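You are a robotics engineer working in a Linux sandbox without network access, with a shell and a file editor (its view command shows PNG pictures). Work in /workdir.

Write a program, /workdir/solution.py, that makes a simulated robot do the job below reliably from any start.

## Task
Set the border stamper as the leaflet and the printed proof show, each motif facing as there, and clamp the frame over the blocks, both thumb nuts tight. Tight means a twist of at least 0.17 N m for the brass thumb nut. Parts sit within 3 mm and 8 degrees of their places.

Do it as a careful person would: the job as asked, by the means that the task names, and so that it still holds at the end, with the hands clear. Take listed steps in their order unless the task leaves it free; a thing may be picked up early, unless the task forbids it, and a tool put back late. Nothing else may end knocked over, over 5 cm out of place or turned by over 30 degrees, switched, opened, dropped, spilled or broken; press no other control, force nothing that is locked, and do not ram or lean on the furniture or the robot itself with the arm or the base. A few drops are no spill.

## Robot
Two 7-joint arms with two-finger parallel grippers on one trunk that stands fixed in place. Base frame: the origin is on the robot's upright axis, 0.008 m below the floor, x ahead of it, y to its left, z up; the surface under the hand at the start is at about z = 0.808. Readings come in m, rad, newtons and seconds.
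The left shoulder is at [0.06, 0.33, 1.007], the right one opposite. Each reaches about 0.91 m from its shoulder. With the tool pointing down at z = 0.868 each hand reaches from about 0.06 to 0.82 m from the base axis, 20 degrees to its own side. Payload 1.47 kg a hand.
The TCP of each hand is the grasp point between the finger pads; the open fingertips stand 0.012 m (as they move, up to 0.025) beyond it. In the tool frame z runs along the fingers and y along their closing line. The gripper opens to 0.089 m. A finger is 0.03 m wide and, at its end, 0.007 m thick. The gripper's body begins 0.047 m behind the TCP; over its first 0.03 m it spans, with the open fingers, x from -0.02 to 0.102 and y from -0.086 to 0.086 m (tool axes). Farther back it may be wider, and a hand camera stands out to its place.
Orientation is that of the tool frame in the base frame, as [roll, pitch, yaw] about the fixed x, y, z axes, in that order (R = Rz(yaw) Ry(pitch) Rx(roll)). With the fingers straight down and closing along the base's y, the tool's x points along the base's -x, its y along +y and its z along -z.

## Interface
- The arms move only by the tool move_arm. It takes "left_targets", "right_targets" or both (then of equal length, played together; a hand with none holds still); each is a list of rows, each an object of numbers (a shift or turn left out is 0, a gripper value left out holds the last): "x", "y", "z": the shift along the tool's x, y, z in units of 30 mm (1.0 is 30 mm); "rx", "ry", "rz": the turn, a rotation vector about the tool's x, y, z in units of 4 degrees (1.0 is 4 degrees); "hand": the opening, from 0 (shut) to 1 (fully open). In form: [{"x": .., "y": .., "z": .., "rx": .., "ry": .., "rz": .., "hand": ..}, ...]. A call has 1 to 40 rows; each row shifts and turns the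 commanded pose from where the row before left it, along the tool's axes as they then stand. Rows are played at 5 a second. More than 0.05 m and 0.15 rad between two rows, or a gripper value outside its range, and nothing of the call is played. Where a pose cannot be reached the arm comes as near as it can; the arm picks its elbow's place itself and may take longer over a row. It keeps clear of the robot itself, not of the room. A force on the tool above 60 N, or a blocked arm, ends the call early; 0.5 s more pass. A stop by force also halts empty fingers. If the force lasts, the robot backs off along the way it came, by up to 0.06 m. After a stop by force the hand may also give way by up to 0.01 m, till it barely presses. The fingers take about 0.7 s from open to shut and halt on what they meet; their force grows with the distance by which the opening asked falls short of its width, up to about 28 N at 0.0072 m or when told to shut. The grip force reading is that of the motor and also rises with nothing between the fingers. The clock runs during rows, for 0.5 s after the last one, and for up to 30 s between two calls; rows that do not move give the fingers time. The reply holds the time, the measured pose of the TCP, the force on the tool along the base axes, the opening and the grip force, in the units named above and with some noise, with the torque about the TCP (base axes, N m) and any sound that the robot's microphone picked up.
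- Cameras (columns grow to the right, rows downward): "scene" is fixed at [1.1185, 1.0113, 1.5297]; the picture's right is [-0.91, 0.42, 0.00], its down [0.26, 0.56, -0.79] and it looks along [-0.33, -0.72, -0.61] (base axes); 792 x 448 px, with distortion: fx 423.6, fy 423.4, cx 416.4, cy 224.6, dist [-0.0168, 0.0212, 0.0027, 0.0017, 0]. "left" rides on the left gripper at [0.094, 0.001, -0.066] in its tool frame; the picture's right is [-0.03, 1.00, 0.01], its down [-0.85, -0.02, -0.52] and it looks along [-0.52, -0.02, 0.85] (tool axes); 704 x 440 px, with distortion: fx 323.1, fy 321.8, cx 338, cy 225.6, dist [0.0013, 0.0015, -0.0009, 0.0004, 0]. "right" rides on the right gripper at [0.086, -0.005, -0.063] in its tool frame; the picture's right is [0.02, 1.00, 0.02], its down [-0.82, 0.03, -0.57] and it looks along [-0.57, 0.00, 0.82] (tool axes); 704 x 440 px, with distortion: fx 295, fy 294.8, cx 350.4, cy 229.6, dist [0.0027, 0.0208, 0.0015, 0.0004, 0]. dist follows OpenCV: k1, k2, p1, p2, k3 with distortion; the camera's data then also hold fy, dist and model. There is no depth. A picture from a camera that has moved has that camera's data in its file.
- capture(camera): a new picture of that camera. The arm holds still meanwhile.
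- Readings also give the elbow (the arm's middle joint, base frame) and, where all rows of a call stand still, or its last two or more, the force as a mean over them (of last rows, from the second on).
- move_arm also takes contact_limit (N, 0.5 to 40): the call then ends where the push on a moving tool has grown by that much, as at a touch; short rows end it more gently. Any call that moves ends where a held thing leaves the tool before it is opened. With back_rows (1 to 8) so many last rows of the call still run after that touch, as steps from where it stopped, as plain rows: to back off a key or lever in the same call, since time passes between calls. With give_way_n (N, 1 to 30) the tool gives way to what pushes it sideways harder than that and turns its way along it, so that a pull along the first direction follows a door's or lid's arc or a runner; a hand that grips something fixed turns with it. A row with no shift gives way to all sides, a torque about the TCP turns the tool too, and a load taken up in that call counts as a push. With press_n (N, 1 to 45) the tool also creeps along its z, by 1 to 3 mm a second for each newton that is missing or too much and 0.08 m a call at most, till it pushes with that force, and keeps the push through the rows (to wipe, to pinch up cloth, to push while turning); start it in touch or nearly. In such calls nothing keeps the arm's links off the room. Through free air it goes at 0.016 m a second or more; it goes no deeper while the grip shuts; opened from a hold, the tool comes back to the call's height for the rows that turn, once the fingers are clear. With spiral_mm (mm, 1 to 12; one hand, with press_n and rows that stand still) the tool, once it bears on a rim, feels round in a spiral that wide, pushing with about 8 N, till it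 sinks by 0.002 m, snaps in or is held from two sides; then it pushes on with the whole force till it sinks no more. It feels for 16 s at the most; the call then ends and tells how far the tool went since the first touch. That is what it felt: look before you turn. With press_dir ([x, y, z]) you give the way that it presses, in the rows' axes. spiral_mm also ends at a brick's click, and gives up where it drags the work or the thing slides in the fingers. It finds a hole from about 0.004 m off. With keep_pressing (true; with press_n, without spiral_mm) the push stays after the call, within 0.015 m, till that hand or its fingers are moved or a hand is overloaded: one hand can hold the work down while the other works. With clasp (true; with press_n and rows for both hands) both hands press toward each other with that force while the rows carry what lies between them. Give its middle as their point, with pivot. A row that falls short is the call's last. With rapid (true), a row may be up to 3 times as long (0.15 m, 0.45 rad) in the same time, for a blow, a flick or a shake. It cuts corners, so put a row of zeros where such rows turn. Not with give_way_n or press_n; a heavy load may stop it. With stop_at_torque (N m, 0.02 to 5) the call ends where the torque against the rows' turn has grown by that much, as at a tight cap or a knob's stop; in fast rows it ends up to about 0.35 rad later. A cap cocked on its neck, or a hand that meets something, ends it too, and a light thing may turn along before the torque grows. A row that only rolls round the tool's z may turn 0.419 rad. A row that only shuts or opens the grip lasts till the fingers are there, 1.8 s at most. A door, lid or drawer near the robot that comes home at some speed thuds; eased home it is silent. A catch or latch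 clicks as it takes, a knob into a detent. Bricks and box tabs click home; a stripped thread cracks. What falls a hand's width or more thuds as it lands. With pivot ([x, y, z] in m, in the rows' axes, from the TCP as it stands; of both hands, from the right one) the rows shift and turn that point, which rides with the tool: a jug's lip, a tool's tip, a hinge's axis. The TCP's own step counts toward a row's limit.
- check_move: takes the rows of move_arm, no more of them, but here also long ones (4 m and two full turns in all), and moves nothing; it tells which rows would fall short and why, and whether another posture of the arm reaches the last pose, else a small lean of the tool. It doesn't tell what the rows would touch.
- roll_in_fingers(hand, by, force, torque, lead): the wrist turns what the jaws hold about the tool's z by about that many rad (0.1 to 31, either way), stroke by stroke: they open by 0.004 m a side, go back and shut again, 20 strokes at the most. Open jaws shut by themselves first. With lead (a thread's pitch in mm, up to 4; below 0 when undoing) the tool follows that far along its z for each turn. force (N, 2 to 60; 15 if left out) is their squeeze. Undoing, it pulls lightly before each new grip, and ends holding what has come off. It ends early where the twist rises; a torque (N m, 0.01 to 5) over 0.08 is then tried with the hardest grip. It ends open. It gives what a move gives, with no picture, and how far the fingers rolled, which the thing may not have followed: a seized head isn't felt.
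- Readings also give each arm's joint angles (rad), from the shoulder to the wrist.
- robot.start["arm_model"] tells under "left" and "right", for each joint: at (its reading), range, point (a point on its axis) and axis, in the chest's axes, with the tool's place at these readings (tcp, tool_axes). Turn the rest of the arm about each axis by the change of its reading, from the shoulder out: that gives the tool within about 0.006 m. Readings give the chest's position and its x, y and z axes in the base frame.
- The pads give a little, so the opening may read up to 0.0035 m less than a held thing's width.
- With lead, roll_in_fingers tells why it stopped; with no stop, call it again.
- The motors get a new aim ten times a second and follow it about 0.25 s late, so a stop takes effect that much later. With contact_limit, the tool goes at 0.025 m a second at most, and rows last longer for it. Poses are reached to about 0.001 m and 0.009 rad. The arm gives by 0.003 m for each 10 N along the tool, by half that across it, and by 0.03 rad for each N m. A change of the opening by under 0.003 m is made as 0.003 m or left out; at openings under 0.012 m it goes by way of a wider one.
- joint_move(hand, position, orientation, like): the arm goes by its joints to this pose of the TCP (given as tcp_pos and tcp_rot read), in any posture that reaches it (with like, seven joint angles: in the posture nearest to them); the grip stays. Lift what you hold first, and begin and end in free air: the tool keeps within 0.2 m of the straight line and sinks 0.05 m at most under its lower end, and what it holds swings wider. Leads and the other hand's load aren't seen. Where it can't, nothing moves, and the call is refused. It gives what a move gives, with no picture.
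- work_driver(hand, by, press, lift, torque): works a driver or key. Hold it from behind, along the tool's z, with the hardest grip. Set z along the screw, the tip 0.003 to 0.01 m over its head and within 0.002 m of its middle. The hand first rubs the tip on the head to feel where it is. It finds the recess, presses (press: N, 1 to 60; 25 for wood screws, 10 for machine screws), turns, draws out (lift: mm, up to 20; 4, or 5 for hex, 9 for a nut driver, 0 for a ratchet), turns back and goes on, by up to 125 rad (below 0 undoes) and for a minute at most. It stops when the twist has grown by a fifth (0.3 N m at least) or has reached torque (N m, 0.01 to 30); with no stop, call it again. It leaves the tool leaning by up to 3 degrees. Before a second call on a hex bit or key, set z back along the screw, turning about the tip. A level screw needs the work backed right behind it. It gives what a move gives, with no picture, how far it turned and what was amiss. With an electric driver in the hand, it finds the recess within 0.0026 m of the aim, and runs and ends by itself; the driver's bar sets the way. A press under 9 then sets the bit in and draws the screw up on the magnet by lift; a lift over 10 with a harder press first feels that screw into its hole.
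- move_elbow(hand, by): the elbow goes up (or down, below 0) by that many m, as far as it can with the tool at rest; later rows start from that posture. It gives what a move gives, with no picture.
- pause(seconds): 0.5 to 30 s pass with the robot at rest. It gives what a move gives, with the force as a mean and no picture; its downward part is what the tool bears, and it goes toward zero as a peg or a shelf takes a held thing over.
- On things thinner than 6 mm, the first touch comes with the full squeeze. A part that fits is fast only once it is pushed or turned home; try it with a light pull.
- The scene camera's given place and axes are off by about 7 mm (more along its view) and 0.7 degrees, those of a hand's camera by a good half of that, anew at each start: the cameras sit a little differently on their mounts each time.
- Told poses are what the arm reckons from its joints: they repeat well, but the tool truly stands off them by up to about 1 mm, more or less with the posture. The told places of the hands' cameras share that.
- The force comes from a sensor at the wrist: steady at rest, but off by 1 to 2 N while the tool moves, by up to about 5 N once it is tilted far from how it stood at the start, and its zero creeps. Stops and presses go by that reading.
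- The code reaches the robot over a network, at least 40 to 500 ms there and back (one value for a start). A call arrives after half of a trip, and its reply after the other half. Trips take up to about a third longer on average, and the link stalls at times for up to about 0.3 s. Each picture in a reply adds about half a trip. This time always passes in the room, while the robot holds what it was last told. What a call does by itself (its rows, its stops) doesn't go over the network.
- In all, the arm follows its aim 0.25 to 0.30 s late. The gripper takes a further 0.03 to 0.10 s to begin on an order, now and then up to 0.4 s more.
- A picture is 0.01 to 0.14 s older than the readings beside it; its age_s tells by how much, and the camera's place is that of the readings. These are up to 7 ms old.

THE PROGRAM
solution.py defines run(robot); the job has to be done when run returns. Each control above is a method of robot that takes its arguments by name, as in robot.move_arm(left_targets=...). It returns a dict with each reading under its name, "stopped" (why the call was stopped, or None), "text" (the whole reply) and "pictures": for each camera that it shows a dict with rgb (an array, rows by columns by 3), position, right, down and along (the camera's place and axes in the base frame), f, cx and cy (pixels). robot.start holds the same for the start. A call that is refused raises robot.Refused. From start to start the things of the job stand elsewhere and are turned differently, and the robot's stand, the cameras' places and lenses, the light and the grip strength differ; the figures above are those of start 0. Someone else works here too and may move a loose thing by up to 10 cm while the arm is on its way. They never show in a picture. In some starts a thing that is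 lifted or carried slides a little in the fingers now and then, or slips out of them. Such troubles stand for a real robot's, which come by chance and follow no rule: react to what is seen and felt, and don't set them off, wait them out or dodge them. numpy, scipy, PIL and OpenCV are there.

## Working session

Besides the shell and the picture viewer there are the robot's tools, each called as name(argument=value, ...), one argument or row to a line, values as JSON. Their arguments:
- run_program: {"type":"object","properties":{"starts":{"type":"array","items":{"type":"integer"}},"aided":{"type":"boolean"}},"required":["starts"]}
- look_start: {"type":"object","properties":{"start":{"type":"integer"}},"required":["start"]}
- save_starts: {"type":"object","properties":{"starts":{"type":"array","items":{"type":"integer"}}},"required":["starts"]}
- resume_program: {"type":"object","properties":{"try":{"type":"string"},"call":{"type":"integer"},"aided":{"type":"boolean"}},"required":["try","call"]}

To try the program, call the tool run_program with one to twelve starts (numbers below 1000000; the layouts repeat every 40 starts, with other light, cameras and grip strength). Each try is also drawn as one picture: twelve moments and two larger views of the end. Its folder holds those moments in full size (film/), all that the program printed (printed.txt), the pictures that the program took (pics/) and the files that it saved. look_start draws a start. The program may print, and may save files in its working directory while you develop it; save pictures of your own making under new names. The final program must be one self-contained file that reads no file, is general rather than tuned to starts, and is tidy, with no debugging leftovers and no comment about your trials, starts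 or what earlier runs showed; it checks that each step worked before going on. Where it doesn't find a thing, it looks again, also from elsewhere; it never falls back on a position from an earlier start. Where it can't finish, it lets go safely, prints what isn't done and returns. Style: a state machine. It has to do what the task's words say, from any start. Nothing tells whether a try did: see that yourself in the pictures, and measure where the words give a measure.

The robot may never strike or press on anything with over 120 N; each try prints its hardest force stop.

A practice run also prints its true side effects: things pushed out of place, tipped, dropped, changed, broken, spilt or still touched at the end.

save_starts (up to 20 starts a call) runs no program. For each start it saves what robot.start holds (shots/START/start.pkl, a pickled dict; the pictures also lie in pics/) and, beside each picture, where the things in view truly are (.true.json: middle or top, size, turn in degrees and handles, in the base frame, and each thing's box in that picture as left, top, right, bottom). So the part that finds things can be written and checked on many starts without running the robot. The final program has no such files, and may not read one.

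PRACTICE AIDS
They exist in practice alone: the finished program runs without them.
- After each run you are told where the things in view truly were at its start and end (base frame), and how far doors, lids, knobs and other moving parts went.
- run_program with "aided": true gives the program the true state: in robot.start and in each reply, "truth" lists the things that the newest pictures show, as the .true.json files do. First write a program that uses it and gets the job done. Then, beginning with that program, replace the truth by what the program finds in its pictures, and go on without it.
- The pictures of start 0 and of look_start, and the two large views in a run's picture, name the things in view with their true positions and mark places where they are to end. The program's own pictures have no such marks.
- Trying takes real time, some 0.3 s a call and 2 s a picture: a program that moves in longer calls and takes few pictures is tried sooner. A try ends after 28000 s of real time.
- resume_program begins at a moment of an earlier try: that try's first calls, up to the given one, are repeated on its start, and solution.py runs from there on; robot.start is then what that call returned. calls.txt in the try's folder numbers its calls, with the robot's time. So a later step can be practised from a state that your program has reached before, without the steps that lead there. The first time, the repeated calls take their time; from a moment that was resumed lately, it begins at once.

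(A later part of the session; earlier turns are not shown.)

```bash
cd /workdir && cat src/60_bench* src/70_plan*
```

```text
# ---------------------------------------------------------------- what is known of the table

class Bench:
    """Where the things are.

    home is the pose in which the bed was found: its x runs from the leaflet towards the blocks,
    its y towards the back of the table, and its origin lies on the table top. edge is a like pose on the front edge.
    """
    TABLE = Box.slab(3, 3, -0.5, 0)
    KEPT_CLEAR = [Box.slab(0.5, 1, 0, 0.28, x=-0.445),         # the leaflet's side
                  Box.slab(2, 0.5, 0, 0.21, y=0.42),           # the back, with iron and sprayer
                  Box.slab(0.7, 0.4, 0, 0.02, x=-0.15, y=0.28)]  # the ironing pad
    LOW_CLUTTER = Box.slab(2, 0.5, 0, 0.047, y=0.27)
    BRINK = 0.11    # what is dropped nearer than this to the edge may bounce off the table

    def __init__(self, bed):
        self.bed, self.home = bed, levelled(bed.pose)
        self.frame = self.proof = self.board = self.edge = self.cup = None
        self.loose = []
        self.mounted = {}

    def at(self, x, y, z=0.0):
        return self.home @ shift(x, y, z)

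    @property
    def boards(self):
        return [board for board in (self.proof, self.board) if board]

    def level(self, points):
        """The height of the table or board under the points."""
        on_board = np.any([board.distance(points, 2) < 0 for board in self.boards], 0)
        return self.home[2, 3] + BOARD_TOP * on_board

    def inland(self, points):
        """How far the points lie from the table's front edge."""
        return apply(inv(self.edge), points)[..., 1]

    def stands(self, part):
        """Whether a part stands upright on the table or on a board."""
        return tilt_of(part.pose) < DEG and abs(part.pose[2, 3] - self.level(part.middle)) < MM

    def unsunk(self, part):
        """A part's pose, raised if it seems to reach into the surface under it."""
        return lifted(part.pose, max(self.level(part.points).min() - part.points[:, 2].min(), 0))

    def remember(self, thing):
        if thing.kind == "frame":
            self.frame = thing
        else:
            self.loose.append(thing)

    def forget(self, thing):
        self.loose = [part for part in self.loose if part is not thing]
        if thing is self.frame:
            self.frame = None

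    @property
    def stamper(self):
        return Stamper(self.mounted.values())

    def stamper_boxes(self):
        return placed(self.stamper.boxes, self.bed.pose)

    def on_bed(self, key):
        return Thing(self.mounted[key].kind, self.bed.pose @ self.mounted[key].pose)

    def over_bed(self):
        return [Box.slab(BED_LENGTH, BED_WIDTH - 10 * MM, BED_TOP, 0.1).at(self.bed.pose)]

    def parts_in(self, boxes):
        return [part for part in self.loose if clearance(part.boxes, boxes) < 0]

    def near_cup(self, point, reach):
        return self.cup is not None and np.linalg.norm((point - self.cup)[:2]) < reach

    def fixtures(self):
        """Boxes of all that is not to be touched, the table itself aside."""
        boxes = placed(self.KEPT_CLEAR, self.home) + self.boards
        if self.proof:
            boxes += [Box.slab(10 * MM, 48 * MM, 0, REST_TOP, x, 25 * MM).at(self.proof.pose) for x in (-88 * MM, 88 * MM)]
        if self.cup is not None:
            boxes += [Box.slab(0.084, 0.036, 0, CUP_TOP).at(flat_pose(self.cup, k * np.pi / 4)) for k in range(4)]
        return boxes

    def lying_boxes(self, without=None):
        return [box for thing in self.loose + [self.frame] if thing and thing is not without for box in thing.boxes]

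    def obstacles(self, without=None):
        stamper = [] if without is self.bed else self.stamper_boxes()
        return [self.TABLE.at(self.home)] + self.fixtures() + stamper + self.lying_boxes(without)

    def hiders(self, near, without=None):
        """Boxes that may hide something within a hand's width of a point."""
        boxes = self.stamper_boxes() + self.lying_boxes(without)
        return [box for box in boxes if 2 * MM < box.distance(near) < 0.1]

    def free_spots(self, part, shunned=()):
        """A few spots, well apart, where the part can stand with room for the fingers; each with its cost."""
        spots = apply(self.edge, raised(grid(np.arange(-0.1, 0.55, 0.006), np.arange(0.045, 0.24, 0.006)), 0))
        edges = np.array([board.distance(spots, 2) for board in self.boards])
        flat = ((edges < -22 * MM) | (edges > 30 * MM)).all(0)
        others = [box for box in self.obstacles(part)[1:] if not any(box is board for board in self.boards)]
        room = np.min([box.distance(spots, 2) for box in others + list(shunned)], 0)
        costs = (45 * MM - room).clip(0, None) / 0.02 + np.linalg.norm(spots - part.middle, axis=1)
        costs += 2 * np.linalg.norm(spots[:, :2] - BETWEEN_HANDS, axis=1)
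        costs += (self.BRINK - self.inland(spots)).clip(0, None) / 0.05
        chosen = []
        for index in np.argsort(costs):
            if flat[index] and room[index] > 25 * MM and all(np.linalg.norm(spots[index] - spots[k]) > 0.05 for k in chosen):
                chosen.append(index)
        return [(np.r_[spots[index, :2], self.level(spots[index])], costs[index]) for index in chosen[:7]]


# ---------------------------------------------------------------- planning

BETWEEN_HANDS = (0.45, 0.0)
SPARE = 12 * MM
HOVER = 55 * MM
SECOND_CARRY, HANDY = 2.0, 2.4    # costs: of having to take a thing again, and the most that a handy transfer has
HEEL = -170 * MM
UNDERSIDE = np.array([(x, y, 2 * MM * (abs(x) < -HEEL - MM))
                      for x, y in grid(np.linspace(HEEL, -HEEL, 86), (-BED_WIDTH / 2, 0, BED_WIDTH / 2))])


@dataclass(eq=False)
class Grasp:
    """The tool's pose in the axes of the thing that it grips; seating is the further cost of mounting the thing so."""
    pose: np.ndarray
    width: float
    cost: float
    seating: float


def grasp(width, lowest, heading, lean, short=0.0, cost=0.0, mounts=False, axes=np.eye(4)):
    """A grasp with the lowest corner of the fingers at that height; mounts tells if the thing can be mounted so.

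    A lean below 0 brings the camera low, from where it judges a seat badly.
    Leaning fingers may stay short of the thing's far side, so that they clear the table when it lies on that side.
    """
    height = lowest + 9 * MM * np.cos(lean) + 15 * MM * abs(np.sin(lean))
    pose = turn(Z * heading) @ tool_pose((-short * np.sign(lean), 0, height), 0, lean) @ shift(z=9 * MM - fingertip(width))
    return Grasp(axes @ pose, width, cost + 0.3 * abs(lean) + 40 * short, 3 * min(lean, 0) ** 2 if mounts else np.inf)


@functools.cache
def grasps_of(kind):
    if kind == "bed":
        return [grasp(BED_WIDTH, 2 * MM, *way, axes=shift(STUDS[1])) for way in grid((0, 180), np.arange(-10, 51, 10)) * DEG]
    if kind == "frame":
        return [grasp(FRAME_WIDTH, lowest, *way, cost=12 * abs(x) + 20 * lowest, mounts=lowest > 0, axes=shift(x))
                for lowest, x in grid((1.5, -3), np.arange(-90, 91, 15)) * MM for way in grid((0, 180), np.arange(0, 49, 12)) * DEG]
    ways = [(heading * DEG, lean * DEG, short * MM)
            for heading, lean, short in grid(np.arange(0, 360, 30 if kind == "nut" else 90), np.arange(-90, 91, 15), (0, 4.5, 9))
            if not short or abs(lean) > 20 and (kind != "nut" or short < 5 and heading % 180 == 0)]
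    over = shift(z=NUT_TOP if kind == "nut" else 8 * MM) @ turn(X * np.pi)
    if kind == "nut":
        return ([grasp(NUT, 8 * MM, *way, mounts=True) for way in ways if not way[1]]
                + [grasp(NUT, 1 * MM, *way) for way in ways]
                + [grasp(NUT, 0.5 * MM, *way, axes=over) for way in ways if not way[2] and not 35 * DEG < abs(way[1]) < 70 * DEG])
    return ([grasp(BODY, FLANGE_TOP + 3.5 * MM, *way, mounts=abs(way[1]) < 50 * DEG and not way[2]) for way in ways]
            + [grasp(FLANGE, -2 * MM, *way, axes=over) for way in ways])


@functools.cache
def viewpoints():
    """Camera poses a unit away from the origin, which they show a little above the middle; and their headings."""
    ways = grid(*[np.arange(-0.78, 0.8, 0.13)] * 2, np.arange(0, 360, 20) * DEG)
    sights = unit(raised(ways[:, :2], 1))
    return np.array([shift(*sight) @ turn(swing(Z, sight)) @ turn(Z * (heading - np.pi / 2)) @ turn(X * (np.pi - 0.12))
                     for sight, heading in zip(sights, ways[:, 2])]), ways[:, 2]


def awkwardness(hand, tools, above=HOVER):
    """The cost of tool poses and of the poses above them; infinite where they are not to be had."""
    tilt, slope = np.arccos(np.clip(-tools[..., 2, 2], -1, 1)), np.arcsin(np.clip(abs(tools[..., 2, 1]), 0, 1))
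    costs, sound = np.full(tilt.shape, np.inf), (tilt < 56 * DEG) & (slope < 25 * DEG) & (tools[..., 2, 0] > -0.55)
    ease = np.minimum(hand.arm.ease(tools[sound]), hand.arm.ease(lifted(tools[sound], above)))
    costs[sound] = np.where(ease > 0, (tilt + 3 * slope)[sound] + 0.6 * (1 - ease) ** 2, np.inf)
    return costs


@dataclass
class Place:
    """A pose for a thing, and what speaks against it; a seat on the bed has a key."""
    pose: np.ndarray
    cost: float = 0.0
    key: object = None


@dataclass
class Transfer:
    """A way to carry a thing to a place."""
    hand: Hand
    grasp: Grasp
    place: Place
    cost: float


class Planner:
    """Chooses hands, grasps and places."""

    def __init__(self, bench, hands):
        self.bench, self.hands = bench, hands
        self.chance = np.random.default_rng(0)    # keeps a stop that led nowhere from being chosen for ever

    def rests(self, thing, shunned=(), tilts=(0, 25)):
        """Places at which a loose thing can be let go; it settles upright or on its side."""
        if thing.kind == "frame":
            return [Place(self.bench.proof.pose @ flat_pose((x, 25 * MM, REST_TOP), yaw), abs(x) * 5)
                    for x, yaw in grid((0, 15 * MM, 30 * MM), (0, np.pi))]
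        shape, rests = SHAPES[thing.kind], []
        spots = self.bench.free_spots(thing, shunned)
        for tilt, yaw, side in grid(tilts, np.arange(0, 360, 30), np.arange(0, 360, 90)) * DEG:
            if tilt or not side:
                pose = turn(Z * yaw) @ turn(Y * tilt) @ turn(Z * side) @ shift(*-shape.middle)
                pose = lifted(pose, 6 * MM * (tilt > 102 * DEG) - apply(pose, shape.points)[:, 2].min())
                rests += [Place(flat_pose(spot, yaw_of(self.bench.home)) @ pose, cost + 2 * tilt) for spot, cost in spots]
        return rests

    def transfer(self, thing, goals, active, stop_tilts=(), shunned=()):
        """The best way to take a thing to one of the goals, or else to a stop with such a tilt from which there is one."""
        grasps = grasps_of(thing.kind)
        grips = np.array([one.pose for one in grasps])
        obstacles = self.bench.obstacles(thing)

        def cramp(pose, index):
            room = clearance(placed(hand_boxes(grasps[index].width + SPARE), pose @ grips[index]), obstacles)
            return np.inf if room < 0 else max(0.0, 1 - room / (4 * MM))

        def costs_at(places):
            poses, costs = np.array([place.pose for place in places]), np.array([place.cost for place in places])
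            return np.array([awkwardness(hand, poses[:, None] @ grips) + costs[:, None] for hand in self.hands])

        def cheapest(places, costs):
            least, choice = np.inf, None
            for hand, place, index in zip(*np.unravel_index(np.argsort(costs, None)[:400], costs.shape)):
                if costs[hand, place, index] >= least:
                    break
                cost = costs[hand, place, index] + cramp(places[place].pose, index)
                if cost < least:
                    least, choice = cost, Transfer(self.hands[hand], grasps[index], places[place], cost)
            return choice

        if not goals:
            return None
        picking = costs_at([Place(thing.pose)])
        for costs, hand in zip(picking, self.hands):
            rolls = hand.arm.posture(thing.pose @ grips)[0][:, 6]
            costs += 0.05 * abs(rolls - hand.read("joint angles")[6]) if hand is active else 0.6
        for index in np.flatnonzero(np.isfinite(picking).any((0, 1))):
            picking[..., index] += cramp(thing.pose, index) + grasps[index].cost
        putting = costs_at(goals) + [0 if goals[0].key is None else one.seating for one in grasps]
        direct = cheapest(goals, picking + putting)
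        stops = self.rests(thing, shunned, stop_tilts) if stop_tilts and not direct else []
        if not stops:
            return direct
        onward = putting.min(1) + SECOND_CARRY
        for hand, index in np.argwhere(np.isfinite(onward)):
            onward[hand, index] += cramp(goals[putting[hand, :, index].argmin()].pose, index) + grasps[index].cost
        poses = np.array([stop.pose for stop in stops])
        tips = poses[:, None] @ np.array([one.pose @ shift(z=fingertip(one.width + SPARE)) for one in grasps])
        digging = tips[..., 2, 3] - abs(tips[..., 2, 0]) * FINGER_WIDTH / 2 < self.bench.level(place_of(poses))[:, None]
        stopping = np.where(digging, np.inf, costs_at(stops) + self.chance.uniform(0, 0.2, (len(stops), 1)))
        return cheapest(stops, picking + stopping + (stopping + onward[:, None]).min((0, 2))[:, None])

    def seats(self, kind, wanted):
        """The places on the bed for a kind of thing; wanted holds things by their keys, posed in the bed's axes."""
        return [Place(self.bench.bed.pose @ pose, key=key)
                for key, seat in wanted.items() if seat.kind == kind for pose in like_poses(kind, seat.pose)]

    def aside(self, part, active, shunned, wanted=None):
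        """The best way to get a part out of the shunned boxes: into a wanted seat that is handy, or onto a free spot.

        There it is stood upright; else laid on its side as a step towards that; else laid as it lies now.
        """
        def rests(tilts, carries):
            return [replace(rest, cost=rest.cost + carries * SECOND_CARRY) for rest in self.rests(part, shunned, tilts)]

        seating = wanted and self.transfer(part, self.seats(part.kind, wanted), active)
        if seating and seating.cost < HANDY:
            return seating
        return (self.transfer(part, rests((0, 25), 1), active, (90, 105) if part.kind == "nut" else (100, 120), shunned)
                or self.transfer(part, rests((tilt_of(part.pose) / DEG,), 3), active))

    def unloading(self, hand):
        """A pose in which the hand can put its load down as it holds it."""
        thing = Thing(hand.load.kind, hand.pose @ hand.load.pose)
        options = [(awkwardness(hand, rest.pose @ inv(hand.load.pose)) + rest.cost, rest.pose) for rest in self.rests(thing)]
        for cost, pose in sorted(options, key=lambda option: option[0]):
            boxes = placed(hand_boxes(hand.opening + SPARE), pose @ inv(hand.load.pose))
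            if np.isfinite(cost) and clearance(boxes, self.bench.obstacles()) > 0:
                return pose
        raise Setback(f"there is no room for the {thing.kind}")

    def ascent(self, hand):
        """Poses by which the hand rises clear of the table; where there is room, it draws a part in from the brink."""
        bench, start = self.bench, hand.pose
        by = np.clip(bench.home[2, 3] + 0.11 - start[2, 3], 0, HOVER)
        if hand.load and hand.load.kind != "frame":
            boxes, obstacles = hand.boxes(), bench.obstacles()
            for inward, share in grid(np.arange(bench.BRINK - bench.inland(place_of(start)), 0.01, -0.025), (0.3, 0.6)):
                stops = [lifted(start, share * by), lifted(shift(*bench.edge[:3, 1] * inward) @ start, by)]
                room = min(clearance(placed(boxes, pose), obstacles) for pose in hand.way(*stops, 0.008))
                if room > 7 * MM and hand.arm.ease(stops[1]) > 0:
                    return stops
        return [lifted(start, by / 2), hand.arm.drawn_in(lifted(start, by))]

    def route(self, hand, goal, opening=None):
        """Poses by which the hand gets to a goal: the lowest way that is clear and within reach."""
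        def over(pose, z):
            return hand.arm.drawn_in(at_height(pose, max(pose[2, 3], z)))

        def room(pose):
            return clearance(placed(boxes, pose), obstacles)

        boxes, obstacles, routes = hand.boxes(opening), self.bench.obstacles(), []
        wanted = min(12 * MM, room(hand.pose) - MM, room(goal) - MM)
        for rise in (0, 0.025, 0.06, 0.12, 0.22):
            z = min(hand.pose[2, 3], goal[2, 3]) + rise
            stops = [over(hand.pose, z), over(goal, z)][:2 * bool(rise)] + [goal]
            poses = hand.path(stops, 0.02)
            flaw = max(wanted - min(map(room, poses)), 0) - 0.01 * min(hand.arm.ease(np.array(poses)).min() + 0.15, 0)
            if flaw <= 0:
                return stops
            routes.append((flaw, stops))
        return min(routes, key=lambda route: route[0])[1]

    def outlook(self, target, fineness, active, earlier=()):
        """A hand and its pose for a picture of the target, that fine per pixel, from another side than earlier ones."""
        cameras, headings = viewpoints()
        sights, options = place_of(cameras), []
        costs = 2 * (1 - sights[:, 2]) + 0.2 * abs(wrap(headings - yaw_of(self.bench.home) - np.pi / 2)) ** 2
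        for view in earlier:
            apart = np.arccos((sights @ unit(place_of(view.camera) - target)).clip(-1, 1))
            costs = costs + 12 * (25 * DEG - apart).clip(0, None)
        for hand in self.hands:
            tools = cameras @ inv(hand.mount)
            tools[:, :3, 3] += target + sights * (fineness * hand.focal - 1)
            ease = hand.arm.ease(tools)
            folded = (0.3 - hand.arm.posture(tools)[0][:, 1]).clip(0, None)
            total = costs + 0.4 * (1 - ease) ** 2 + folded + 0.8 * (hand is not active)
            options += [(total[k], hand, tools[k]) for k in np.flatnonzero((ease > 0.1) & (tools[:, 2, 2] < -0.45))]
        obstacles = self.bench.obstacles() + [Bench.LOW_CLUTTER.at(self.bench.home)]
        for _, hand, tool in sorted(options, key=lambda option: option[0]):
            if clearance(placed(hand_boxes(OPEN), tool), obstacles) > 15 * MM:
                return hand, tool
        return None

    def pitched_bed(self, pose, pitch):
        """The bed over a level pose, with its near end raised by that angle, let down till it touches."""
        pose = pose @ shift(HEEL) @ turn(-Y * pitch) @ shift(-HEEL)
        underside = apply(pose, UNDERSIDE)
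        return lifted(pose, (self.bench.level(underside) - underside[:, 2]).max())

    def resting_bed(self, pose):
        """The bed as it comes to lie at a place, maybe with one end on a board."""
        return min((self.pitched_bed(levelled(pose), pitch) for pitch in np.arange(0, 3, 0.05) * DEG), key=lambda one: one[2, 3])

    def raised_bed(self, pose, share):
        """The bed with its near end raised, by that share of what it takes to clear the block board."""
        above = UNDERSIDE[self.bench.board.distance(apply(pose, UNDERSIDE), 2) < 6 * MM, 0]
        pitch = np.arctan2(BOARD_TOP + 2 * MM, above.min(initial=1) - HEEL)
        return self.pitched_bed(pose, np.clip(pitch, 3 * DEG, 12 * DEG) * share)

    def haul(self, start, goal):
        """Poses of the bed as it is raised at its near end, swung about its heel, slid, swung again and lowered."""
        heels = [apply(pose, HEEL * X) for pose in (start, goal)]
        run = (heels[1] - heels[0]) * np.sign((heels[1] - heels[0]) @ start[:3, 0])
        course = np.arctan2(run[1], run[0]) if np.linalg.norm(run) > 0.1 else yaw_of(start)
        stages = np.array([(*heels[end][:2], wrap(yaw - course), share) for end, yaw, share in (
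            (0, yaw_of(start), 0), (0, yaw_of(start), 1), (0, course, 1),
            (1, course, 1), (1, yaw_of(goal), 1), (1, yaw_of(goal), 0))])
        steps = [stages[:1]] + [np.linspace(a, b, int(np.linalg.norm((b - a) * (1, 1, 0.4, 0.08)) / 0.008) + 2)[1:]
                                for a, b in zip(stages, stages[1:])]
        return np.array([self.raised_bed(flat_pose((x, y, 0), course + yaw) @ shift(-HEEL), share)
                         for x, y, yaw, share in np.concatenate(steps)])

    def hauler(self, poses):
        """The cost of taking the bed through the poses, and the hand and grasp that do it best."""
        options = [(awkwardness(hand, poses[::3] @ one.pose, 0.02).max() + one.cost, hand, one)
                   for hand in self.hands for one in grasps_of("bed")]
        beside = [box for box in self.bench.fixtures() + (self.bench.frame.boxes if self.bench.frame else [])
                  if box is not self.bench.board]

        def cramped(cost, hand, one):
            boxes = placed(hand_boxes(one.width), one.pose) + SHAPES["bed"].boxes[:1]
            room = min(clearance(placed(boxes, pose), beside) for pose in [*poses[4::4], poses[-1]])
            return cost + max(1 - room / (10 * MM), 0) ** 2 * 4, hand, one

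        options.sort(key=lambda option: option[0])
        return min([cramped(*option) for option in options[:3] if np.isfinite(option[0])] or options,
                   key=lambda option: option[0])

    def lane(self, poses):
        """Boxes round all that the bed and the fingers sweep."""
        swept = [Box.slab(BED_LENGTH + 0.03, BED_WIDTH + 0.03, -6 * MM, 0.1), Box.slab(0.08, 0.11, -6 * MM, 0.1, STUDS[1])]
        return [box.at(pose) for pose in [*poses[::3], poses[-1]] for box in swept]

    def discomfort(self, pose):
        """The cost of working with the bed at a pose; infinite unless it lies firm and both studs are within reach."""
        bench, along = self.bench, np.arange(0, 0.1, 0.004)
        spots = apply(pose, raised(grid(along, (-10 * MM, 10 * MM)), 0)[:, None] * [(1, 1, 0), (-1, 1, 0)])
        firm = along[(bench.board.distance(spots, 2) < 0).reshape(len(along), -1).all(1)].max(initial=0)
        studs = apply(pose, [(x, 0, 0.075) for x in STUDS])
        ease = np.max([[hand.arm.ease(hand.arm.plumb(stud)) for stud in studs] for hand in self.hands], 0).min()
        if firm < 45 * MM or ease < 0 or bench.near_cup(studs[1], 0.11):
            return np.inf
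        return 3 * (1 - firm / 0.1) ** 2 + 2 * (1 - ease) ** 2

    def work_place(self):
        """A pose for the bed across the block board, with its heel off the board; None if it can be taken to none."""
        bench, options = self.bench, []
        for x, y, yaw in grid(np.arange(0.1, 0.22, 0.012), np.arange(-0.024, 0.025, 0.008), np.arange(-39, 7, 3) * DEG):
            pose = bench.home @ flat_pose((x, y, 0), yaw) @ shift(-HEEL)
            if bench.board.distance(apply(pose, UNDERSIDE[:3]), 2).min() > 38 * MM:
                strip = Box.slab(BED_LENGTH + 0.06, BED_WIDTH + 0.06, 0, 0.1).at(pose)
                crowd = sum(strip.distance(part.middle, 2) < 0 for part in bench.loose)
                squeeze = max(1 - clearance(placed(SHAPES["bed"].boxes, pose), [bench.proof]) / (12 * MM), 0)
                options.append((self.discomfort(pose) + 0.15 * crowd + 4 * squeeze + 15 * abs(y), pose))
        least, choice = np.inf, None
        for rank, (cost, pose) in enumerate(sorted(options, key=lambda option: option[0])):
            if cost >= least or rank > 25 and least < cost + 3:
                break
            cost += self.hauler(self.haul(bench.bed.pose, pose))[0]
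            if cost < least:
                least, choice = cost, pose
        return choice
```

```bash
cd /workdir && cat src/20_shapes* src/30_view* src/40_find*
```

```text
# ---------------------------------------------------------------- the things of the job

def circle(radius, x=0.0, y=0.0, count=24):
    angles = np.linspace(0, 2 * np.pi, count, endpoint=False)
    return np.c_[np.cos(angles), np.sin(angles)] * radius / np.cos(np.pi / count) + (x, y)


def rectangle(length, width, x=0.0, y=0.0):
    return np.array([(1, 1), (-1, 1), (-1, -1), (1, -1)]) * (length / 2, width / 2) + (x, y)


def raised(outline, z):
    return np.c_[outline, np.full(len(outline), z)]


class Shape:
    """The edges by which a thing is seen, and the solids that it is made of."""
    SIGHTS = unit(grid(*[np.arange(-6.0, 7)] * 3))

    def __init__(self, kind, spacing, middle=0.0):
        self.kind, self.spacing, self.middle = kind, spacing, Z * middle
        self.points, self.ways, self.bulges = np.zeros((3, 0, 3))
        self.solids, self.boxes = [], []

    def line(self, path, bulge=(0, 0, 0)):
        """An edge; with a bulge, a line that shows only as the side of a round body."""
        steps = np.diff(path, axis=0)
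        ends = np.cumsum(np.linalg.norm(steps, axis=1))
        count = max(int(round(ends[-1] / self.spacing)), 1)
        along = (np.arange(count) + 0.5) * ends[-1] / count
        leg = np.searchsorted(ends, along)
        ways = unit(steps)[leg]
        self.points = np.r_[self.points, np.asarray(path)[leg + 1] - ways * (ends[leg] - along)[:, None]]
        self.ways = np.r_[self.ways, ways]
        self.bulges = np.r_[self.bulges, np.tile(bulge, (count, 1))]
        return self

    def rim(self, outline, z):
        ring = raised(np.r_[outline, outline[:1]], z)
        for path in zip(ring, ring[1:]) if len(outline) == 4 else [ring]:
            self.line(path)
        return self

    def solid(self, outline, bottom, top):
        normals = np.cross(unit(raised(np.roll(outline, -1, 0) - outline, 0)), Z)
        self.solids.append((np.r_[normals, [Z, -Z]], np.r_[dot(normals, raised(outline, 0)), top, -bottom]))
        self.boxes.append(Box(np.eye(4), np.r_[outline.min(0), bottom], np.r_[outline.max(0), top]))
        return self

    def surround(self, outer, inner, bottom, top):
        """Four solids that fill the space between two rectangles."""
        (x, y), (length, width) = np.add(outer, inner) / 4, np.subtract(outer, inner) / 2
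        for side in (-1, 1):
            self.solid(rectangle(outer[0], width, y=side * y), bottom, top)
            self.solid(rectangle(length, outer[1], x=side * x), bottom, top)
        return self

    def walls(self, outline, bottom, top):
        for corner in outline:
            bulge = np.r_[unit(corner - outline.mean(0)), 0] * (len(outline) > 4)
            self.line([np.r_[corner, bottom], np.r_[corner, top]], bulge)
        return self.rim(outline, bottom).rim(outline, top)

    def prism(self, outline, bottom, top):
        return self.walls(outline, bottom, top).solid(outline, bottom, top)

    def _sight_table(self):
        seen = abs(self.SIGHTS @ self.ways.T) < 0.95
        seen &= abs(unit(self.SIGHTS * (1, 1, 0)) @ self.bulges.T) < 0.131
        for solid in self.solids:
            seen &= ~np.array([blocked(self.points, sight, *solid) for sight in self.SIGHTS])
        return seen

    def shown(self, rays):
        """Which edge samples the thing itself leaves in sight along the rays."""
        index = (np.rint(unit(rays) * 6).astype(int) + 6) @ (169, 13, 1)
        return self._sight_table[index, np.arange(len(self.points))]


BED_LENGTH, BED_WIDTH, BED_TOP = 350 * MM, 56 * MM, 15 * MM
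POCKETS, POCKET_FLOOR = np.arange(-4, 5) * 30 * MM, 10.5 * MM
STUDS, STUD_TOP = (-158 * MM, 158 * MM), 35 * MM
FLANGE, FLANGE_TOP, BODY, BODY_TOP, BLOCK_TOP = 26 * MM, 5 * MM, 20 * MM, 20.5 * MM, 23 * MM
FRAME_LENGTH, FRAME_WIDTH, FRAME_TOP, WINDOW = 346 * MM, 42 * MM, 8 * MM, (265 * MM, 23 * MM)
NUT, COLLAR_TOP, NUT_TOP = 25 * MM, 5 * MM, 14.5 * MM
BOARD_TOP, REST_TOP = 8 * MM, 16 * MM
PROOF_LENGTH, PROOF_WIDTH = 350 * MM, 105 * MM
CUP_TOP = 95 * MM
TABLE_HEIGHT = 0.8    # roughly; the bed tells the true one


def motif_outlines():
    t = np.linspace(0, 2 * np.pi, 72, endpoint=False)
    heart = np.c_[16 * np.sin(t) ** 3, 13 * np.cos(t) - 5 * np.cos(2 * t) - 2 * np.cos(3 * t) - np.cos(4 * t) + 2.5]
    off = (t + np.pi / 4) % (np.pi / 2) - np.pi / 4
    petals = 5.3 * np.cos(off) + np.sqrt(3.9 ** 2 - (5.3 * np.sin(off)) ** 2)
    half_leaf = np.array([(8.8, 0.1), (0.4, 5), (-1.9, 5.7), (-3.9, 4.7), (-4.8, 2.8), (-4.3, 1), (-9, 1)])
    return {"heart": heart * (0.54, 0.57) * MM,
            "flower": np.c_[np.cos(t), np.sin(t)] * petals[:, None] * MM,
            "leaf": np.r_[half_leaf, half_leaf[::-1] * (1, -1)] * MM,
            "diamond": np.array([(5.1, 0), (0, 9.2), (-5.1, 0), (0, -9.2)]) * MM}


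def block_shape(kind):
    shape = Shape(kind, 2.5 * MM, 11 * MM).prism(rectangle(FLANGE, FLANGE), 0, FLANGE_TOP)
    return shape.prism(rectangle(BODY, BODY), FLANGE_TOP, BODY_TOP).rim(MOTIFS[kind], BLOCK_TOP)


def nut_shape():
    shape = Shape("nut", 2 * MM, 9 * MM).prism(circle(7 * MM), 0, COLLAR_TOP).prism(circle(NUT / 2), COLLAR_TOP, NUT_TOP)
    return shape.rim(circle(3.5 * MM), NUT_TOP).rim(circle(3.5 * MM), 0)


def bed_shape():
    shape = Shape("bed", 6 * MM, BED_TOP).walls(rectangle(BED_LENGTH, BED_WIDTH), 2 * MM, BED_TOP)
    shape.solid(rectangle(BED_LENGTH, BED_WIDTH), 2 * MM, POCKET_FLOOR)
    for x in POCKETS:
        shape.rim(rectangle(28 * MM, 28 * MM, x), BED_TOP)
    for x in STUDS:
        shape.prism(circle(3 * MM, x), BED_TOP, STUD_TOP - 2 * MM)
    return shape.surround((BED_LENGTH, BED_WIDTH), (268 * MM, 28 * MM), 2 * MM, BED_TOP)


def frame_shape():
    shape = Shape("frame", 5 * MM, FRAME_TOP).walls(rectangle(FRAME_LENGTH, FRAME_WIDTH), 0, FRAME_TOP)
    shape.walls(rectangle(*WINDOW), 0, FRAME_TOP)
    for x in STUDS:
        shape.rim(circle(3.5 * MM, x), FRAME_TOP)
    return shape.surround((FRAME_LENGTH, FRAME_WIDTH), WINDOW, 0, FRAME_TOP)


MOTIFS = motif_outlines()
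SHAPES = {shape.kind: shape for shape in [*map(block_shape, MOTIFS), nut_shape(), bed_shape(), frame_shape()]}
SYMMETRY = {"heart": 1, "leaf": 1, "diamond": 2, "flower": 4, "frame": 2, "nut": 12}
HUES = {"heart": (-60, 22), "diamond": (22, 75), "leaf": (75, 180), "flower": (180, 280)}
FAINT_FIT, LEAST_FIT, GOOD_FIT = 0.33, 0.46, 0.6
UPRIGHT = 7 * DEG


def like_poses(kind, pose):
    """The poses in which a thing of that kind looks the same."""
    return [pose @ turn(Z * 2 * np.pi * k / SYMMETRY[kind]) for k in range(SYMMETRY[kind])]


@dataclass(eq=False)
class Thing:
    kind: str
    pose: np.ndarray
    fit: float = 1.0

    @property
    def shape(self):
        return SHAPES[self.kind]

    @property
    def middle(self):
        return apply(self.pose, self.shape.middle)

    @property
    def points(self):
        return apply(self.pose, self.shape.points)

    @property
    def boxes(self):
        return placed(self.shape.boxes, self.pose)


class Stamper:
    """The bed and the parts that are mounted on it, as one shape."""
    kind, middle = "bed", SHAPES["bed"].middle

    def __init__(self, parts):
        self.things = [Thing("bed", np.eye(4)), *parts]
        self.boxes = [box for thing in self.things for box in thing.boxes]
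        self.points = np.concatenate([thing.points for thing in self.things])
        self.ways = np.concatenate([thing.shape.ways @ thing.pose[:3, :3].T for thing in self.things])

    def shown(self, rays):
        shares = np.split(rays, np.cumsum([len(thing.points) for thing in self.things]), -2)
        seen = np.concatenate([thing.shape.shown(own @ thing.pose[:3, :3]) for thing, own in zip(self.things, shares)], -1)
        eye = self.points[0] + rays.reshape(-1, 3)[0]
        return seen & ~np.any([box.hides(self.points, eye) for box in self.boxes], 0)


# ---------------------------------------------------------------- pictures, and fitting shapes to them

def blur(image, sigma):
    return cv2.GaussianBlur(image, (0, 0), sigma)


class View:
    """A picture, freed of distortion, with the pose of its camera and the fingers that stand in it."""

    def __init__(self, picture, camera, fingers=()):
        self.camera, self.fingers = camera, list(fingers)
        self.focal, self.centre = np.array([picture["f"], picture["fy"]]), np.array([picture["cx"], picture["cy"]])
        lens = np.r_[np.c_[np.diag(self.focal), self.centre], [Z]]
        size = picture["rgb"].shape[1::-1]
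        source = cv2.initUndistortRectifyMap(lens, np.array(picture["dist"]), None, lens, size, cv2.CV_32FC2)[0]
        self.image = cv2.remap(np.float32(picture["rgb"]) / 255, source, None, cv2.INTER_CUBIC,
                               borderMode=cv2.BORDER_REPLICATE).clip(0, 1)
        self.framed = np.float32(((source > 3) & (source < np.subtract(size, 4))).all(-1))
        self.free = self.framed.copy()
        for box in self.fingers:
            outline = cv2.convexHull(np.int32(self.project(box.corners())))
            cv2.fillConvexPoly(self.free, outline, 0)
            cv2.polylines(self.free, [outline], True, 0, 7)
        self.field = edge_field(self.image)
        self._blurred = {0: self.field}

    def project(self, points):
        local = apply(inv(self.camera), points)
        return local[..., :2] / np.maximum(local[..., 2:], 0.005) * self.focal + self.centre

    def ground(self, pixels, z):
        """The points at height z that the pixels show."""
        rays = raised((np.atleast_2d(pixels) - self.centre) / self.focal, 1) @ self.camera[:3, :3].T
        return place_of(self.camera) + rays * (z - self.camera[2, 3]) / np.minimum(rays[:, 2:], -1e-3)

    @staticmethod
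    def sample(layer, pixels):
        spots = np.float32(pixels).clip(-9, 9999).reshape(len(np.atleast_2d(pixels)), -1, 2)
        return cv2.remap(layer, spots, None, cv2.INTER_LINEAR).reshape(pixels.shape[:-1] + layer.shape[2:])

    def shows(self, points, hiders=()):
        """Which points are in the picture and behind neither the fingers nor the other boxes."""
        seen = self.sample(self.framed, self.project(points)) > 0.9
        for box in self.fingers + list(hiders):
            seen &= ~box.hides(points, place_of(self.camera))
        return seen

    def edges(self, shape, poses):
        """Pixels and normals of a shape's edge samples, and which of them the shape leaves in sight."""
        local = inv(self.camera) @ poses
        points, ways = apply(local, shape.points), shape.ways @ np.swapaxes(local[..., :3, :3], -1, -2)
        flat = points[..., :2] / np.maximum(points[..., 2:], 0.005)
        normals = unit(ways[..., :2] - flat * ways[..., 2:])[..., ::-1] * (1, -1)
        return flat * self.focal + self.centre, normals, shape.shown(-points @ local[..., :3, :3])

    def agreement(self, pixels, normals, sigma=0):
        """From 1 where the picture has an edge with that normal to -1 where it has one across it."""
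        if sigma not in self._blurred:
            self._blurred[sigma] = blur(self.field, sigma)
        return dot(self.sample(self._blurred[sigma], pixels), doubled(normals))


def doubled(normals):
    """Directions by twice their angle, so that opposite ones are the same."""
    x, y = normals[..., 0], normals[..., 1]
    return np.stack([x * x - y * y, 2 * x * y], -1)


def channels(image):
    """Brightness and two colour differences, which are weighted up."""
    return image @ np.float32([[0.33, 0.33, 0.33], [1, -1, 0], [0.5, 0.5, -1]]).T


def edge_field(image):
    """The doubled normal of the edge at each pixel, as long as the edge stands out from those around."""
    down, across = np.gradient(blur(channels(np.sqrt(image + 0.03)), 0.7), axis=(0, 1))
    strength = (across ** 2 + down ** 2).sum(-1)
    around = 0.5 * strength + blur(strength, 2.0) + 0.006 ** 2
    return doubled(np.stack([across, down], -1)).sum(2) / around[..., None]


def score(shape, poses, views, sigma=0, hiders=()):
    """How well the pictures bear out the shape's edges, at one pose or at each of a stack of nearby ones."""
    total, count = 0.0, 1e-6
    points = apply(poses.reshape(-1, 4, 4)[0], shape.points)
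    for view in views:
        pixels, normals, seen = view.edges(shape, poses)
        seen = seen & view.shows(points, hiders)
        total = total + (view.agreement(pixels, normals, sigma) * seen).sum(-1)
        count = count + seen.sum(-1)
    return total / np.sqrt(count)


def likeness(shape, pose, views, hiders=()):
    """Correlation of the shape's edges with all edges within its outline; 0 if too little of it shows."""
    sums, share = np.full(3, 1e-9), 0.0
    for view in views:
        pixels, normals, seen = view.edges(shape, pose)
        shown = view.shows(apply(pose, shape.points), hiders)
        if (seen & shown).sum() < 0.1 * seen.sum():
            continue
        inside, outline = np.zeros(view.free.shape, np.uint8), cv2.convexHull(np.int32(pixels[seen & shown] + 0.5))
        cv2.polylines(cv2.fillConvexPoly(inside, outline, 1), [outline], True, 1, 3)
        rows, columns = np.nonzero(inside)
        spots = np.c_[columns, rows]
        nearest = np.flatnonzero(seen)[cKDTree(pixels[seen]).query(spots)[1]]
        drawn = doubled(normals[nearest]) * np.exp(-dot(spots - pixels[nearest], normals[nearest]) ** 2 / 4)[:, None]
        drawn, found = drawn[shown[nearest]], view.field[rows, columns][shown[nearest]]
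        sums += (drawn * found).sum(), (drawn ** 2).sum(), (found ** 2).sum()
        share += (seen & shown).sum() / seen.sum()
    return sums[0] / np.sqrt(sums[1] * max(sums[2], 0.5 * sums[1])) * min(share / 0.2, 1)


def nudged(poses, steps, middle):
    """Poses shifted along their own axes and turned about a point of theirs, by six numbers each."""
    steps = np.atleast_2d(steps)
    moves = np.tile(np.eye(4), (len(steps), 1, 1))
    moves[:, :3, :3] = Rotation.from_rotvec(steps[:, 3:]).as_matrix()
    moves[:, :3, 3] = steps[:, :3] + middle - moves[:, :3, :3] @ middle
    return poses @ moves


def search(shape, seeds, views, spread, hiders=(), sigmas=(3, 2, 2, 1.4, 1, 1, 0, 0)):
    """The best pose near the seeds, by keeping the best of ever finer random steps."""
    chance = np.random.default_rng(0)
    poses = np.array(seeds).reshape(-1, 4, 4)
    for level, sigma in enumerate(sigmas):
        parents = poses[np.arange(max(300, 2 * len(poses))) % len(poses)]
        steps = chance.normal(size=(len(parents), 6)) * spread * 0.68 ** level
        poses = np.r_[poses, nudged(parents, steps, shape.middle)]
        poses = poses[np.argsort(-score(shape, poses, views, sigma, hiders))[:40 // (level + 1)]]
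    return poses[0]


def edge_offsets(view, pixels, normals, reach):
    """How far along its normal the nearest clear edge lies from each pixel, and how clear it is."""
    steps = np.arange(-reach - 1, reach + 1.1, 0.5)
    spots = pixels[:, None] + steps[:, None] * normals[:, None]
    along = normals[:, None, ::-1] * (1, -1)
    profile = channels(sum(view.sample(view.image, spots + side * along) for side in (-1, 0, 1)) / 3)
< truncated lines 326-340 >
...t(*-shape.middle) @ inv(expected) @ pose @ shift(*shape.middle)
        matrix, pull = np.diag(trust), -trust * np.r_[place_of(off), turn_of(off)]
        probes = apply(nudged(pose, np.eye(6) * 1e-5, shape.middle), shape.points)
        for view in views:
            pixels, normals, seen = view.edges(shape, pose)
            seen &= view.shows(probes[0], hiders)
            if seen.any():
                offsets, weights = edge_offsets(view, pixels[seen], normals[seen], reach)
                slopes = dot(view.project(probes[:, seen]) - pixels[seen], normals[seen]) / 1e-5
                weighted = slopes * weights / (1 + (2 * offsets / reach) ** 2)
                matrix, pull = matrix + weighted @ slopes.T, pull + weighted @ offsets
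        pose = nudged(pose, np.linalg.solve(matrix, pull), shape.middle)[0]
    return pose


def leeway(across=0.0, up=0.0, tilt=0.0, spin=0.0):
    """How far a pose may be off, in millimetres and degrees."""
    return np.array([across * MM, across * MM, up * MM, tilt * DEG, tilt * DEG, spin * DEG])


# ---------------------------------------------------------------- finding the things

class Plan:
    """A level rectangle round a pose, cut into cells, on which the pictures are laid out as seen from above."""

    def __init__(self, pose, length, width, cell):
        self.pose, self.cell = pose, cell
        self.xs, self.ys = (np.arange(-size / 2, size / 2, cell) for size in (length, width))
        self.points = apply(pose, np.stack(np.meshgrid(self.xs, self.ys, [0.0]), -1)[:, :, 0])

    def of(self, view):
        pixels = view.project(self.points)
        return view.sample(view.image, pixels), cv2.erode(view.sample(view.free, pixels), np.ones((5, 5)))

    def mean(self, views, measure=lambda image: image):
        """A measure of the laid-out pictures, averaged over those that show each cell."""
        total, count = 0.0, 1e-6
        for view in views:
            image, seen = self.of(view)
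            total, count = total + np.atleast_3d(measure(image)) * seen[..., None], count + seen[..., None]
        return np.float32(total / count).squeeze()

    def cells(self, points):
        return (apply(inv(self.pose), points)[..., :2] - (self.xs[0], self.ys[0])) / self.cell


def hue_of(image):
    """Hue in degrees, from -60 on, saturation and brightness."""
    hue, saturation, value = np.moveaxis(cv2.cvtColor(np.float32(image).reshape(-1, 1, 3), cv2.COLOR_RGB2HSV)
                                         .reshape(image.shape), -1, 0)
    return (hue + 60) % 360 - 60, saturation, value


def correlate(field, stencil):
    return sum(cv2.filter2D(field[..., k], -1, stencil[..., k], borderType=cv2.BORDER_CONSTANT) for k in (0, 1))


def ring(radius, width):
    """The edge field of a blurred circle, measured in cells."""
    reach = int(radius + 2.3 * width)
    offsets = np.stack(np.meshgrid(*[np.arange(-reach, reach + 1.0)] * 2), -1)
    weights = np.exp(-((np.linalg.norm(offsets, axis=-1) - radius) / width) ** 2)
    return doubled(unit(offsets)) * weights[..., None] / weights.sum()


def roundness(image):
    """How much each cell of a millimetre plan is ringed by edges, as the middle of a part is."""
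    return correlate(edge_field(image), ring(13, 4))


def oddness(image):
    """How far each cell's colour differs from what lies round it in every direction, on a millimetre plan."""
    tint = blur(channels(image)[..., 1:] / np.sqrt(image.max(-1, keepdims=True) + 0.05), 2.5)
    least = np.full(image.shape[:2], 0.2 ** 2, np.float32)
    for way in circle(1, count=16):
        changes = [tint - np.roll(tint, np.int32(way * reach), (0, 1)) for reach in (22, 31, 40)]
        least = np.minimum(least, np.max([change[..., 0] ** 2 + change[..., 1] ** 2 for change in changes], 0))
    return blur(np.sqrt(least), 5)


def peaks(values, apart, least):
    """Rows and columns of the local maxima, the highest first."""
    found = np.argwhere((values == ndimage.maximum_filter(values, apart)) & (values > least))
    return [tuple(cell) for cell in found[np.argsort(-values[tuple(found.T)])]]


def kinds_by_colour(colours):
    """The kinds of part that have these colours; the wood round them is itself reddish or yellowish."""
    hue, saturation, _ = hue_of(colours.reshape(-1, 3))
    for kind in ("leaf", "flower"):
        if np.mean((saturation > 0.15) & (hue > HUES[kind][0]) & (hue < HUES[kind][1])) > 0.25:
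            return [kind]
    hue = np.median(hue[saturation >= np.median(saturation)])
    return ["heart"] * int(hue < 28) + ["diamond", "nut"] * int(hue > 20)


def quarter_turns(pose):
    return [pose @ turn(Z * k * np.pi / 2) for k in range(4)]


def lookalikes(part, views, hiders):
    """A fitted part; with a nut, also the fit that has its knurl in the same place and its collar on the other side."""
    flipped = part.pose @ shift(z=COLLAR_TOP + NUT_TOP) @ turn(X * np.pi)
    return [part, fitted(part.shape, flipped, views, leeway(2, 2, 5), hiders)] if part.kind == "nut" else [part]


def best(things):
    return max(things, key=lambda thing: thing.fit)


def fitted(shape, pose, views, spread, hiders=()):
    """The thing drawn onto the pictures; a nut on its side is allowed for its knurl, which its shape lacks."""
    pose = refine(shape, pose, views, spread, hiders)
    knurl = 0.2 * np.sin(tilt_of(pose)) * (shape.kind == "nut")
    return Thing(shape.kind, pose, likeness(shape, pose, views, hiders) * (1 + knurl))


def locate(shape, seeds, views, spread, hiders=()):
    """The thing of that shape that fits best near the seeds."""
    pose = search(shape, seeds, views, spread, hiders)
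    poses = quarter_turns(pose) if shape.kind in MOTIFS else [pose]
    return best(fitted(shape, pose, views, spread, hiders) for pose in poses)


def standing_parts(spot, kinds, views, level, hiders):
    """The best fit of each kind standing at a spot, on a surface at that level or a board's height off it."""
    seeds = [flat_pose((*spot[:2], level + z), yaw) for z, yaw in grid((-BOARD_TOP, 0, BOARD_TOP), np.arange(24) * 15 * DEG)]
    for kind in kinds:
        part = locate(SHAPES[kind], seeds, views, leeway(4, 2, 2, 6), hiders)
        yield fitted(part.shape, part.pose, views, leeway(3, 3, 10, 10), hiders)


def lying_parts(spot, kinds, views, hiders):
    """The best fits of each kind leaning, lying and upside down at a spot."""
    for kind, tilts in itertools.product(kinds, ((15, 30), (42, 56), (80, 100), (135, 180))):
        seeds = [shift(*spot) @ turn(Z * way) @ turn(Y * tilt) @ turn(Z * spin) @ shift(*-SHAPES[kind].middle)
                 for tilt, way, spin in grid(tilts, np.arange(0, 360, 20), (0, 120, 240)) * DEG]
        yield locate(SHAPES[kind], seeds, views, leeway(3, 3, 10, 10), hiders)


def credible(part, views, level, hiders):
    """Whether a part fits the views, is in sight, and lies neither in the air nor inside something."""
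    buried = np.any([box.distance(part.points) < -2 * MM for box in hiders], 0)
    height = part.points[:, 2].min() - level(part.points).min()
    return (part.fit > LEAST_FIT and -6 * MM < height < 50 * MM and buried.mean() < 0.1
            and any(view.shows(part.middle[None], hiders)[0] for view in views))


def views_of(spot, views):
    """Up to three views that show all of a part at the spot; none unless they see it from different sides."""
    chosen = []
    for view in sorted(views, key=lambda view: np.linalg.norm(view.project(spot) - view.centre)):
        apart = all(unit(place_of(view.camera) - spot) @ unit(place_of(other.camera) - spot) < 0.97 for other in chosen)
        if apart and view.shows(spot + raised(circle(14 * MM, count=6), 0)).all():
            chosen.append(view)
    return chosen[:3] if len(chosen) > 1 else []


def find_parts(views, centre, size, level, hiders):
    """The blocks and nuts in a square of the table round a pose; level tells the height of the surface at a spot."""
    plan = Plan(centre @ shift(z=18 * MM), size + 0.08, size + 0.08, MM)
    odd = plan.mean(views, oddness)
    parts = []
    for cell in peaks(blur(plan.mean(views, roundness).clip(0, None), 2) + odd, 21, 0.1):
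        spot = plan.points[cell]
        showing = odd[cell] > 0.045 and abs(apply(inv(centre), spot)).max() < size / 2 and views_of(spot, views)
        if not showing or any(np.linalg.norm(spot - part.middle) < 22 * MM for part in parts):
            continue
        patch = spot + raised(grid(*[np.arange(-9, 10) * MM] * 2), 0)
        kinds = kinds_by_colour(np.array([view.sample(view.image, view.project(patch)) for view in showing]))
        sound = functools.partial(credible, views=showing, level=level, hiders=hiders)
        found = list(filter(sound, standing_parts(spot, kinds, showing, level(spot), hiders)))
        if odd[cell] > 0.06 and not any(part.fit > GOOD_FIT and tilt_of(part.pose) < UPRIGHT for part in found):
            found += filter(sound, lying_parts(spot, kinds, showing, hiders))
        if found and all(np.linalg.norm(best(found).middle - other.middle) > 18 * MM for other in parts):
            parts.append(grounded(best(filter(sound, lookalikes(best(found), showing, hiders))), showing, level, hiders))
    return parts


def grounded(part, views, level, hiders):
    """A part that stands upright, fitted again as standing on the surface under it; a tilted nut, with its y level."""
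    floor = level(part.middle)
    if tilt_of(part.pose) > UPRIGHT or abs(part.pose[2, 3] - floor) > 4.5 * MM:
        spin = np.arctan2(part.pose[2, 1], part.pose[2, 0]) * (part.kind == "nut")
        return Thing(part.kind, part.pose @ turn(Z * spin), part.fit)
    sight = np.mean([unit(place_of(view.camera) - part.middle) for view in views], 0)
    pose = shift(*sight * (floor - part.pose[2, 3]) / sight[2]) @ levelled(part.pose)
    return Thing(part.kind, refine(part.shape, pose, views, leeway(3, 0, 0, 5), hiders), part.fit)


def find_cup(views, centre):
    """The foot of the glass cup near a pose on the table, told by its rim; None if there is none."""
    plan = Plan(centre @ shift(z=CUP_TOP), 0.36, 0.44, 1.5 * MM)
    rims = correlate(plan.mean(views, edge_field), ring(34.5 * MM / plan.cell, 1.6))
    return next((plan.points[cell] - CUP_TOP * Z for cell in peaks(rims, 41, 0.3)), None)


def find_long(shape, views, centre, length, width, spread):
    """The bed or the frame, with its top in a rectangle round a pose and turned from it by up to a right angle."""
    plan = Plan(centre, length, width, 2 * MM)
    on_top = (abs((shape.points - shape.middle) @ Z) < 0.1 * MM) & shape.shown(Z - shape.points)
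    field = blur(plan.mean(views[:1], edge_field), 1.0)
    yaws, responses = np.arange(-90, 90, 2) * DEG, []
    for yaw in yaws:
        stencil = np.zeros((185, 185, 2), np.float32)
        columns, rows, _ = np.rint(apply(turn(Z * yaw), shape.points[on_top]) / plan.cell + 92).astype(int).T
        np.add.at(stencil, (rows, columns), -doubled(apply(turn(Z * yaw), shape.ways[on_top])))
        responses.append(correlate(field, stencil))
    turns = yaws[np.argmax(responses, 0)] + yaw_of(centre)
    return best([locate(shape, flat_pose(plan.points[cell] - shape.middle, turns[cell]), views, spread)
                 for cell in peaks(np.max(responses, 0), 9, 0)[:4]] or [Thing(shape.kind, centre, 0)])


def find_board(views, guess, least, most):
    """A light board near a pose on the table, between two sizes: its box, and how clear its outline is."""
    plan = Plan(guess @ shift(z=BOARD_TOP), most[0] + 0.25, most[1] + 0.25, MM)
    light = plan.mean(views, lambda image: np.log(image[..., 2] + 0.1))
    along = np.linspace(-0.47, 0.47, 16)
    rim = np.concatenate([(0.5 + 1j * along) * 1j ** side for side in range(4)])
    outward = np.repeat(1j ** np.arange(4), len(along))
    chance, trials = np.random.default_rng(0), np.r_[0, 0, 0, np.add(least, most) / 2][None]
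    for level in range(10):
        steps = chance.normal(size=(2000, 5)) * (0.04, 0.04, 0.12, 0.02, 0.02) * 0.62 ** level
        trials = np.resize(trials, steps.shape) + steps
        trials[:, 3:] = trials[:, 3:].clip(least, most)
        x, y, yaw, length, width = trials.T[..., None]
        reach = max(10 * MM * 0.75 ** level, 2 * MM)
        inner, outer = (x + 1j * y + np.exp(1j * yaw) * (rim.real * length + 1j * rim.imag * width + outward * off)
                        for off in (-reach, reach))
        inner, outer = (View.sample(light, np.dstack([spot.real - plan.xs[0], spot.imag - plan.ys[0]]) / MM)
                        for spot in (inner, outer))
        contrast = (np.tanh((inner - outer) / 0.4) * (inner * outer != 0)).mean(1)
        trials = trials[np.argsort(-contrast)[:30 // (level + 1)]]
    x, y, yaw, length, width = trials[0]
    return Box.slab(length, width, 0, BOARD_TOP).at(guess @ flat_pose((x, y, 0), yaw)), contrast.max()


def find_edge(views, home, boards):
    """The table's front edge, which is the clearest long line before the boards: a pose on it, with y pointing inland."""
    plan = Plan(home @ shift(0.25, -0.2), 0.85, 0.36, 2 * MM)
    lengthwise = -plan.mean(views, edge_field)[..., 0]
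    lines = np.array([home @ turn(Z * yaw) @ shift(y=y)
                      for yaw, y in grid(np.arange(-12, 12, 0.2) * DEG, np.arange(-0.27, -0.15, 0.001))])
    lines = lines[np.all([apply(inv(lines), board.corners())[..., 1].min(1) > 5 * MM for board in boards], 0)]
    points = apply(lines, np.arange(-0.1, 0.6, 0.005)[:, None] * X)
    return lines[View.sample(lengthwise, plan.cells(points)).sum(1).argmax()]


def read_proof(views, proof):
    """The printed row, from its left end: each motif's kind, and by how many quarter turns it is turned."""
    plan = Plan(proof.pose @ shift(z=BOARD_TOP), PROOF_LENGTH, PROOF_WIDTH + 20 * MM, 0.5 * MM)
    image = plan.mean(views)
    image = (image / np.percentile(image, 80, axis=(0, 1))).clip(0, 1)
    ink, found = np.float32(np.ptp(image, axis=-1)), []
    for (kind, outline), quarters, size in itertools.product(MOTIFS.items(), range(4), (1.2, 1.3, 1.4)):
        corners = apply(turn(Z * quarters * np.pi / 2), raised(outline, 0))[:, :2] * size / plan.cell + 30
        stencil = cv2.fillPoly(np.zeros((61, 61), np.float32), [np.int32(corners * 16)], 1, shift=4)
        match = cv2.matchTemplate(ink, blur(stencil, 1.5), cv2.TM_CCOEFF_NORMED)
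        for row, column in peaks(match, 31, 0.82):
            hue, saturation, _ = hue_of(image[row:row + 61, column:column + 61][stencil > 0].mean(0))
            if saturation > 0.1 and HUES[kind][0] < hue < HUES[kind][1]:
                found.append((match[row, column], plan.xs[column + 30], kind, quarters))
    row = []
    for _, x, kind, quarters in sorted(found, reverse=True):
        if all(abs(x - other[0]) > 18 * MM for other in row):
            row.append((x, kind, quarters))
    return [(kind, quarters) for _, kind, quarters in sorted(row)]
```

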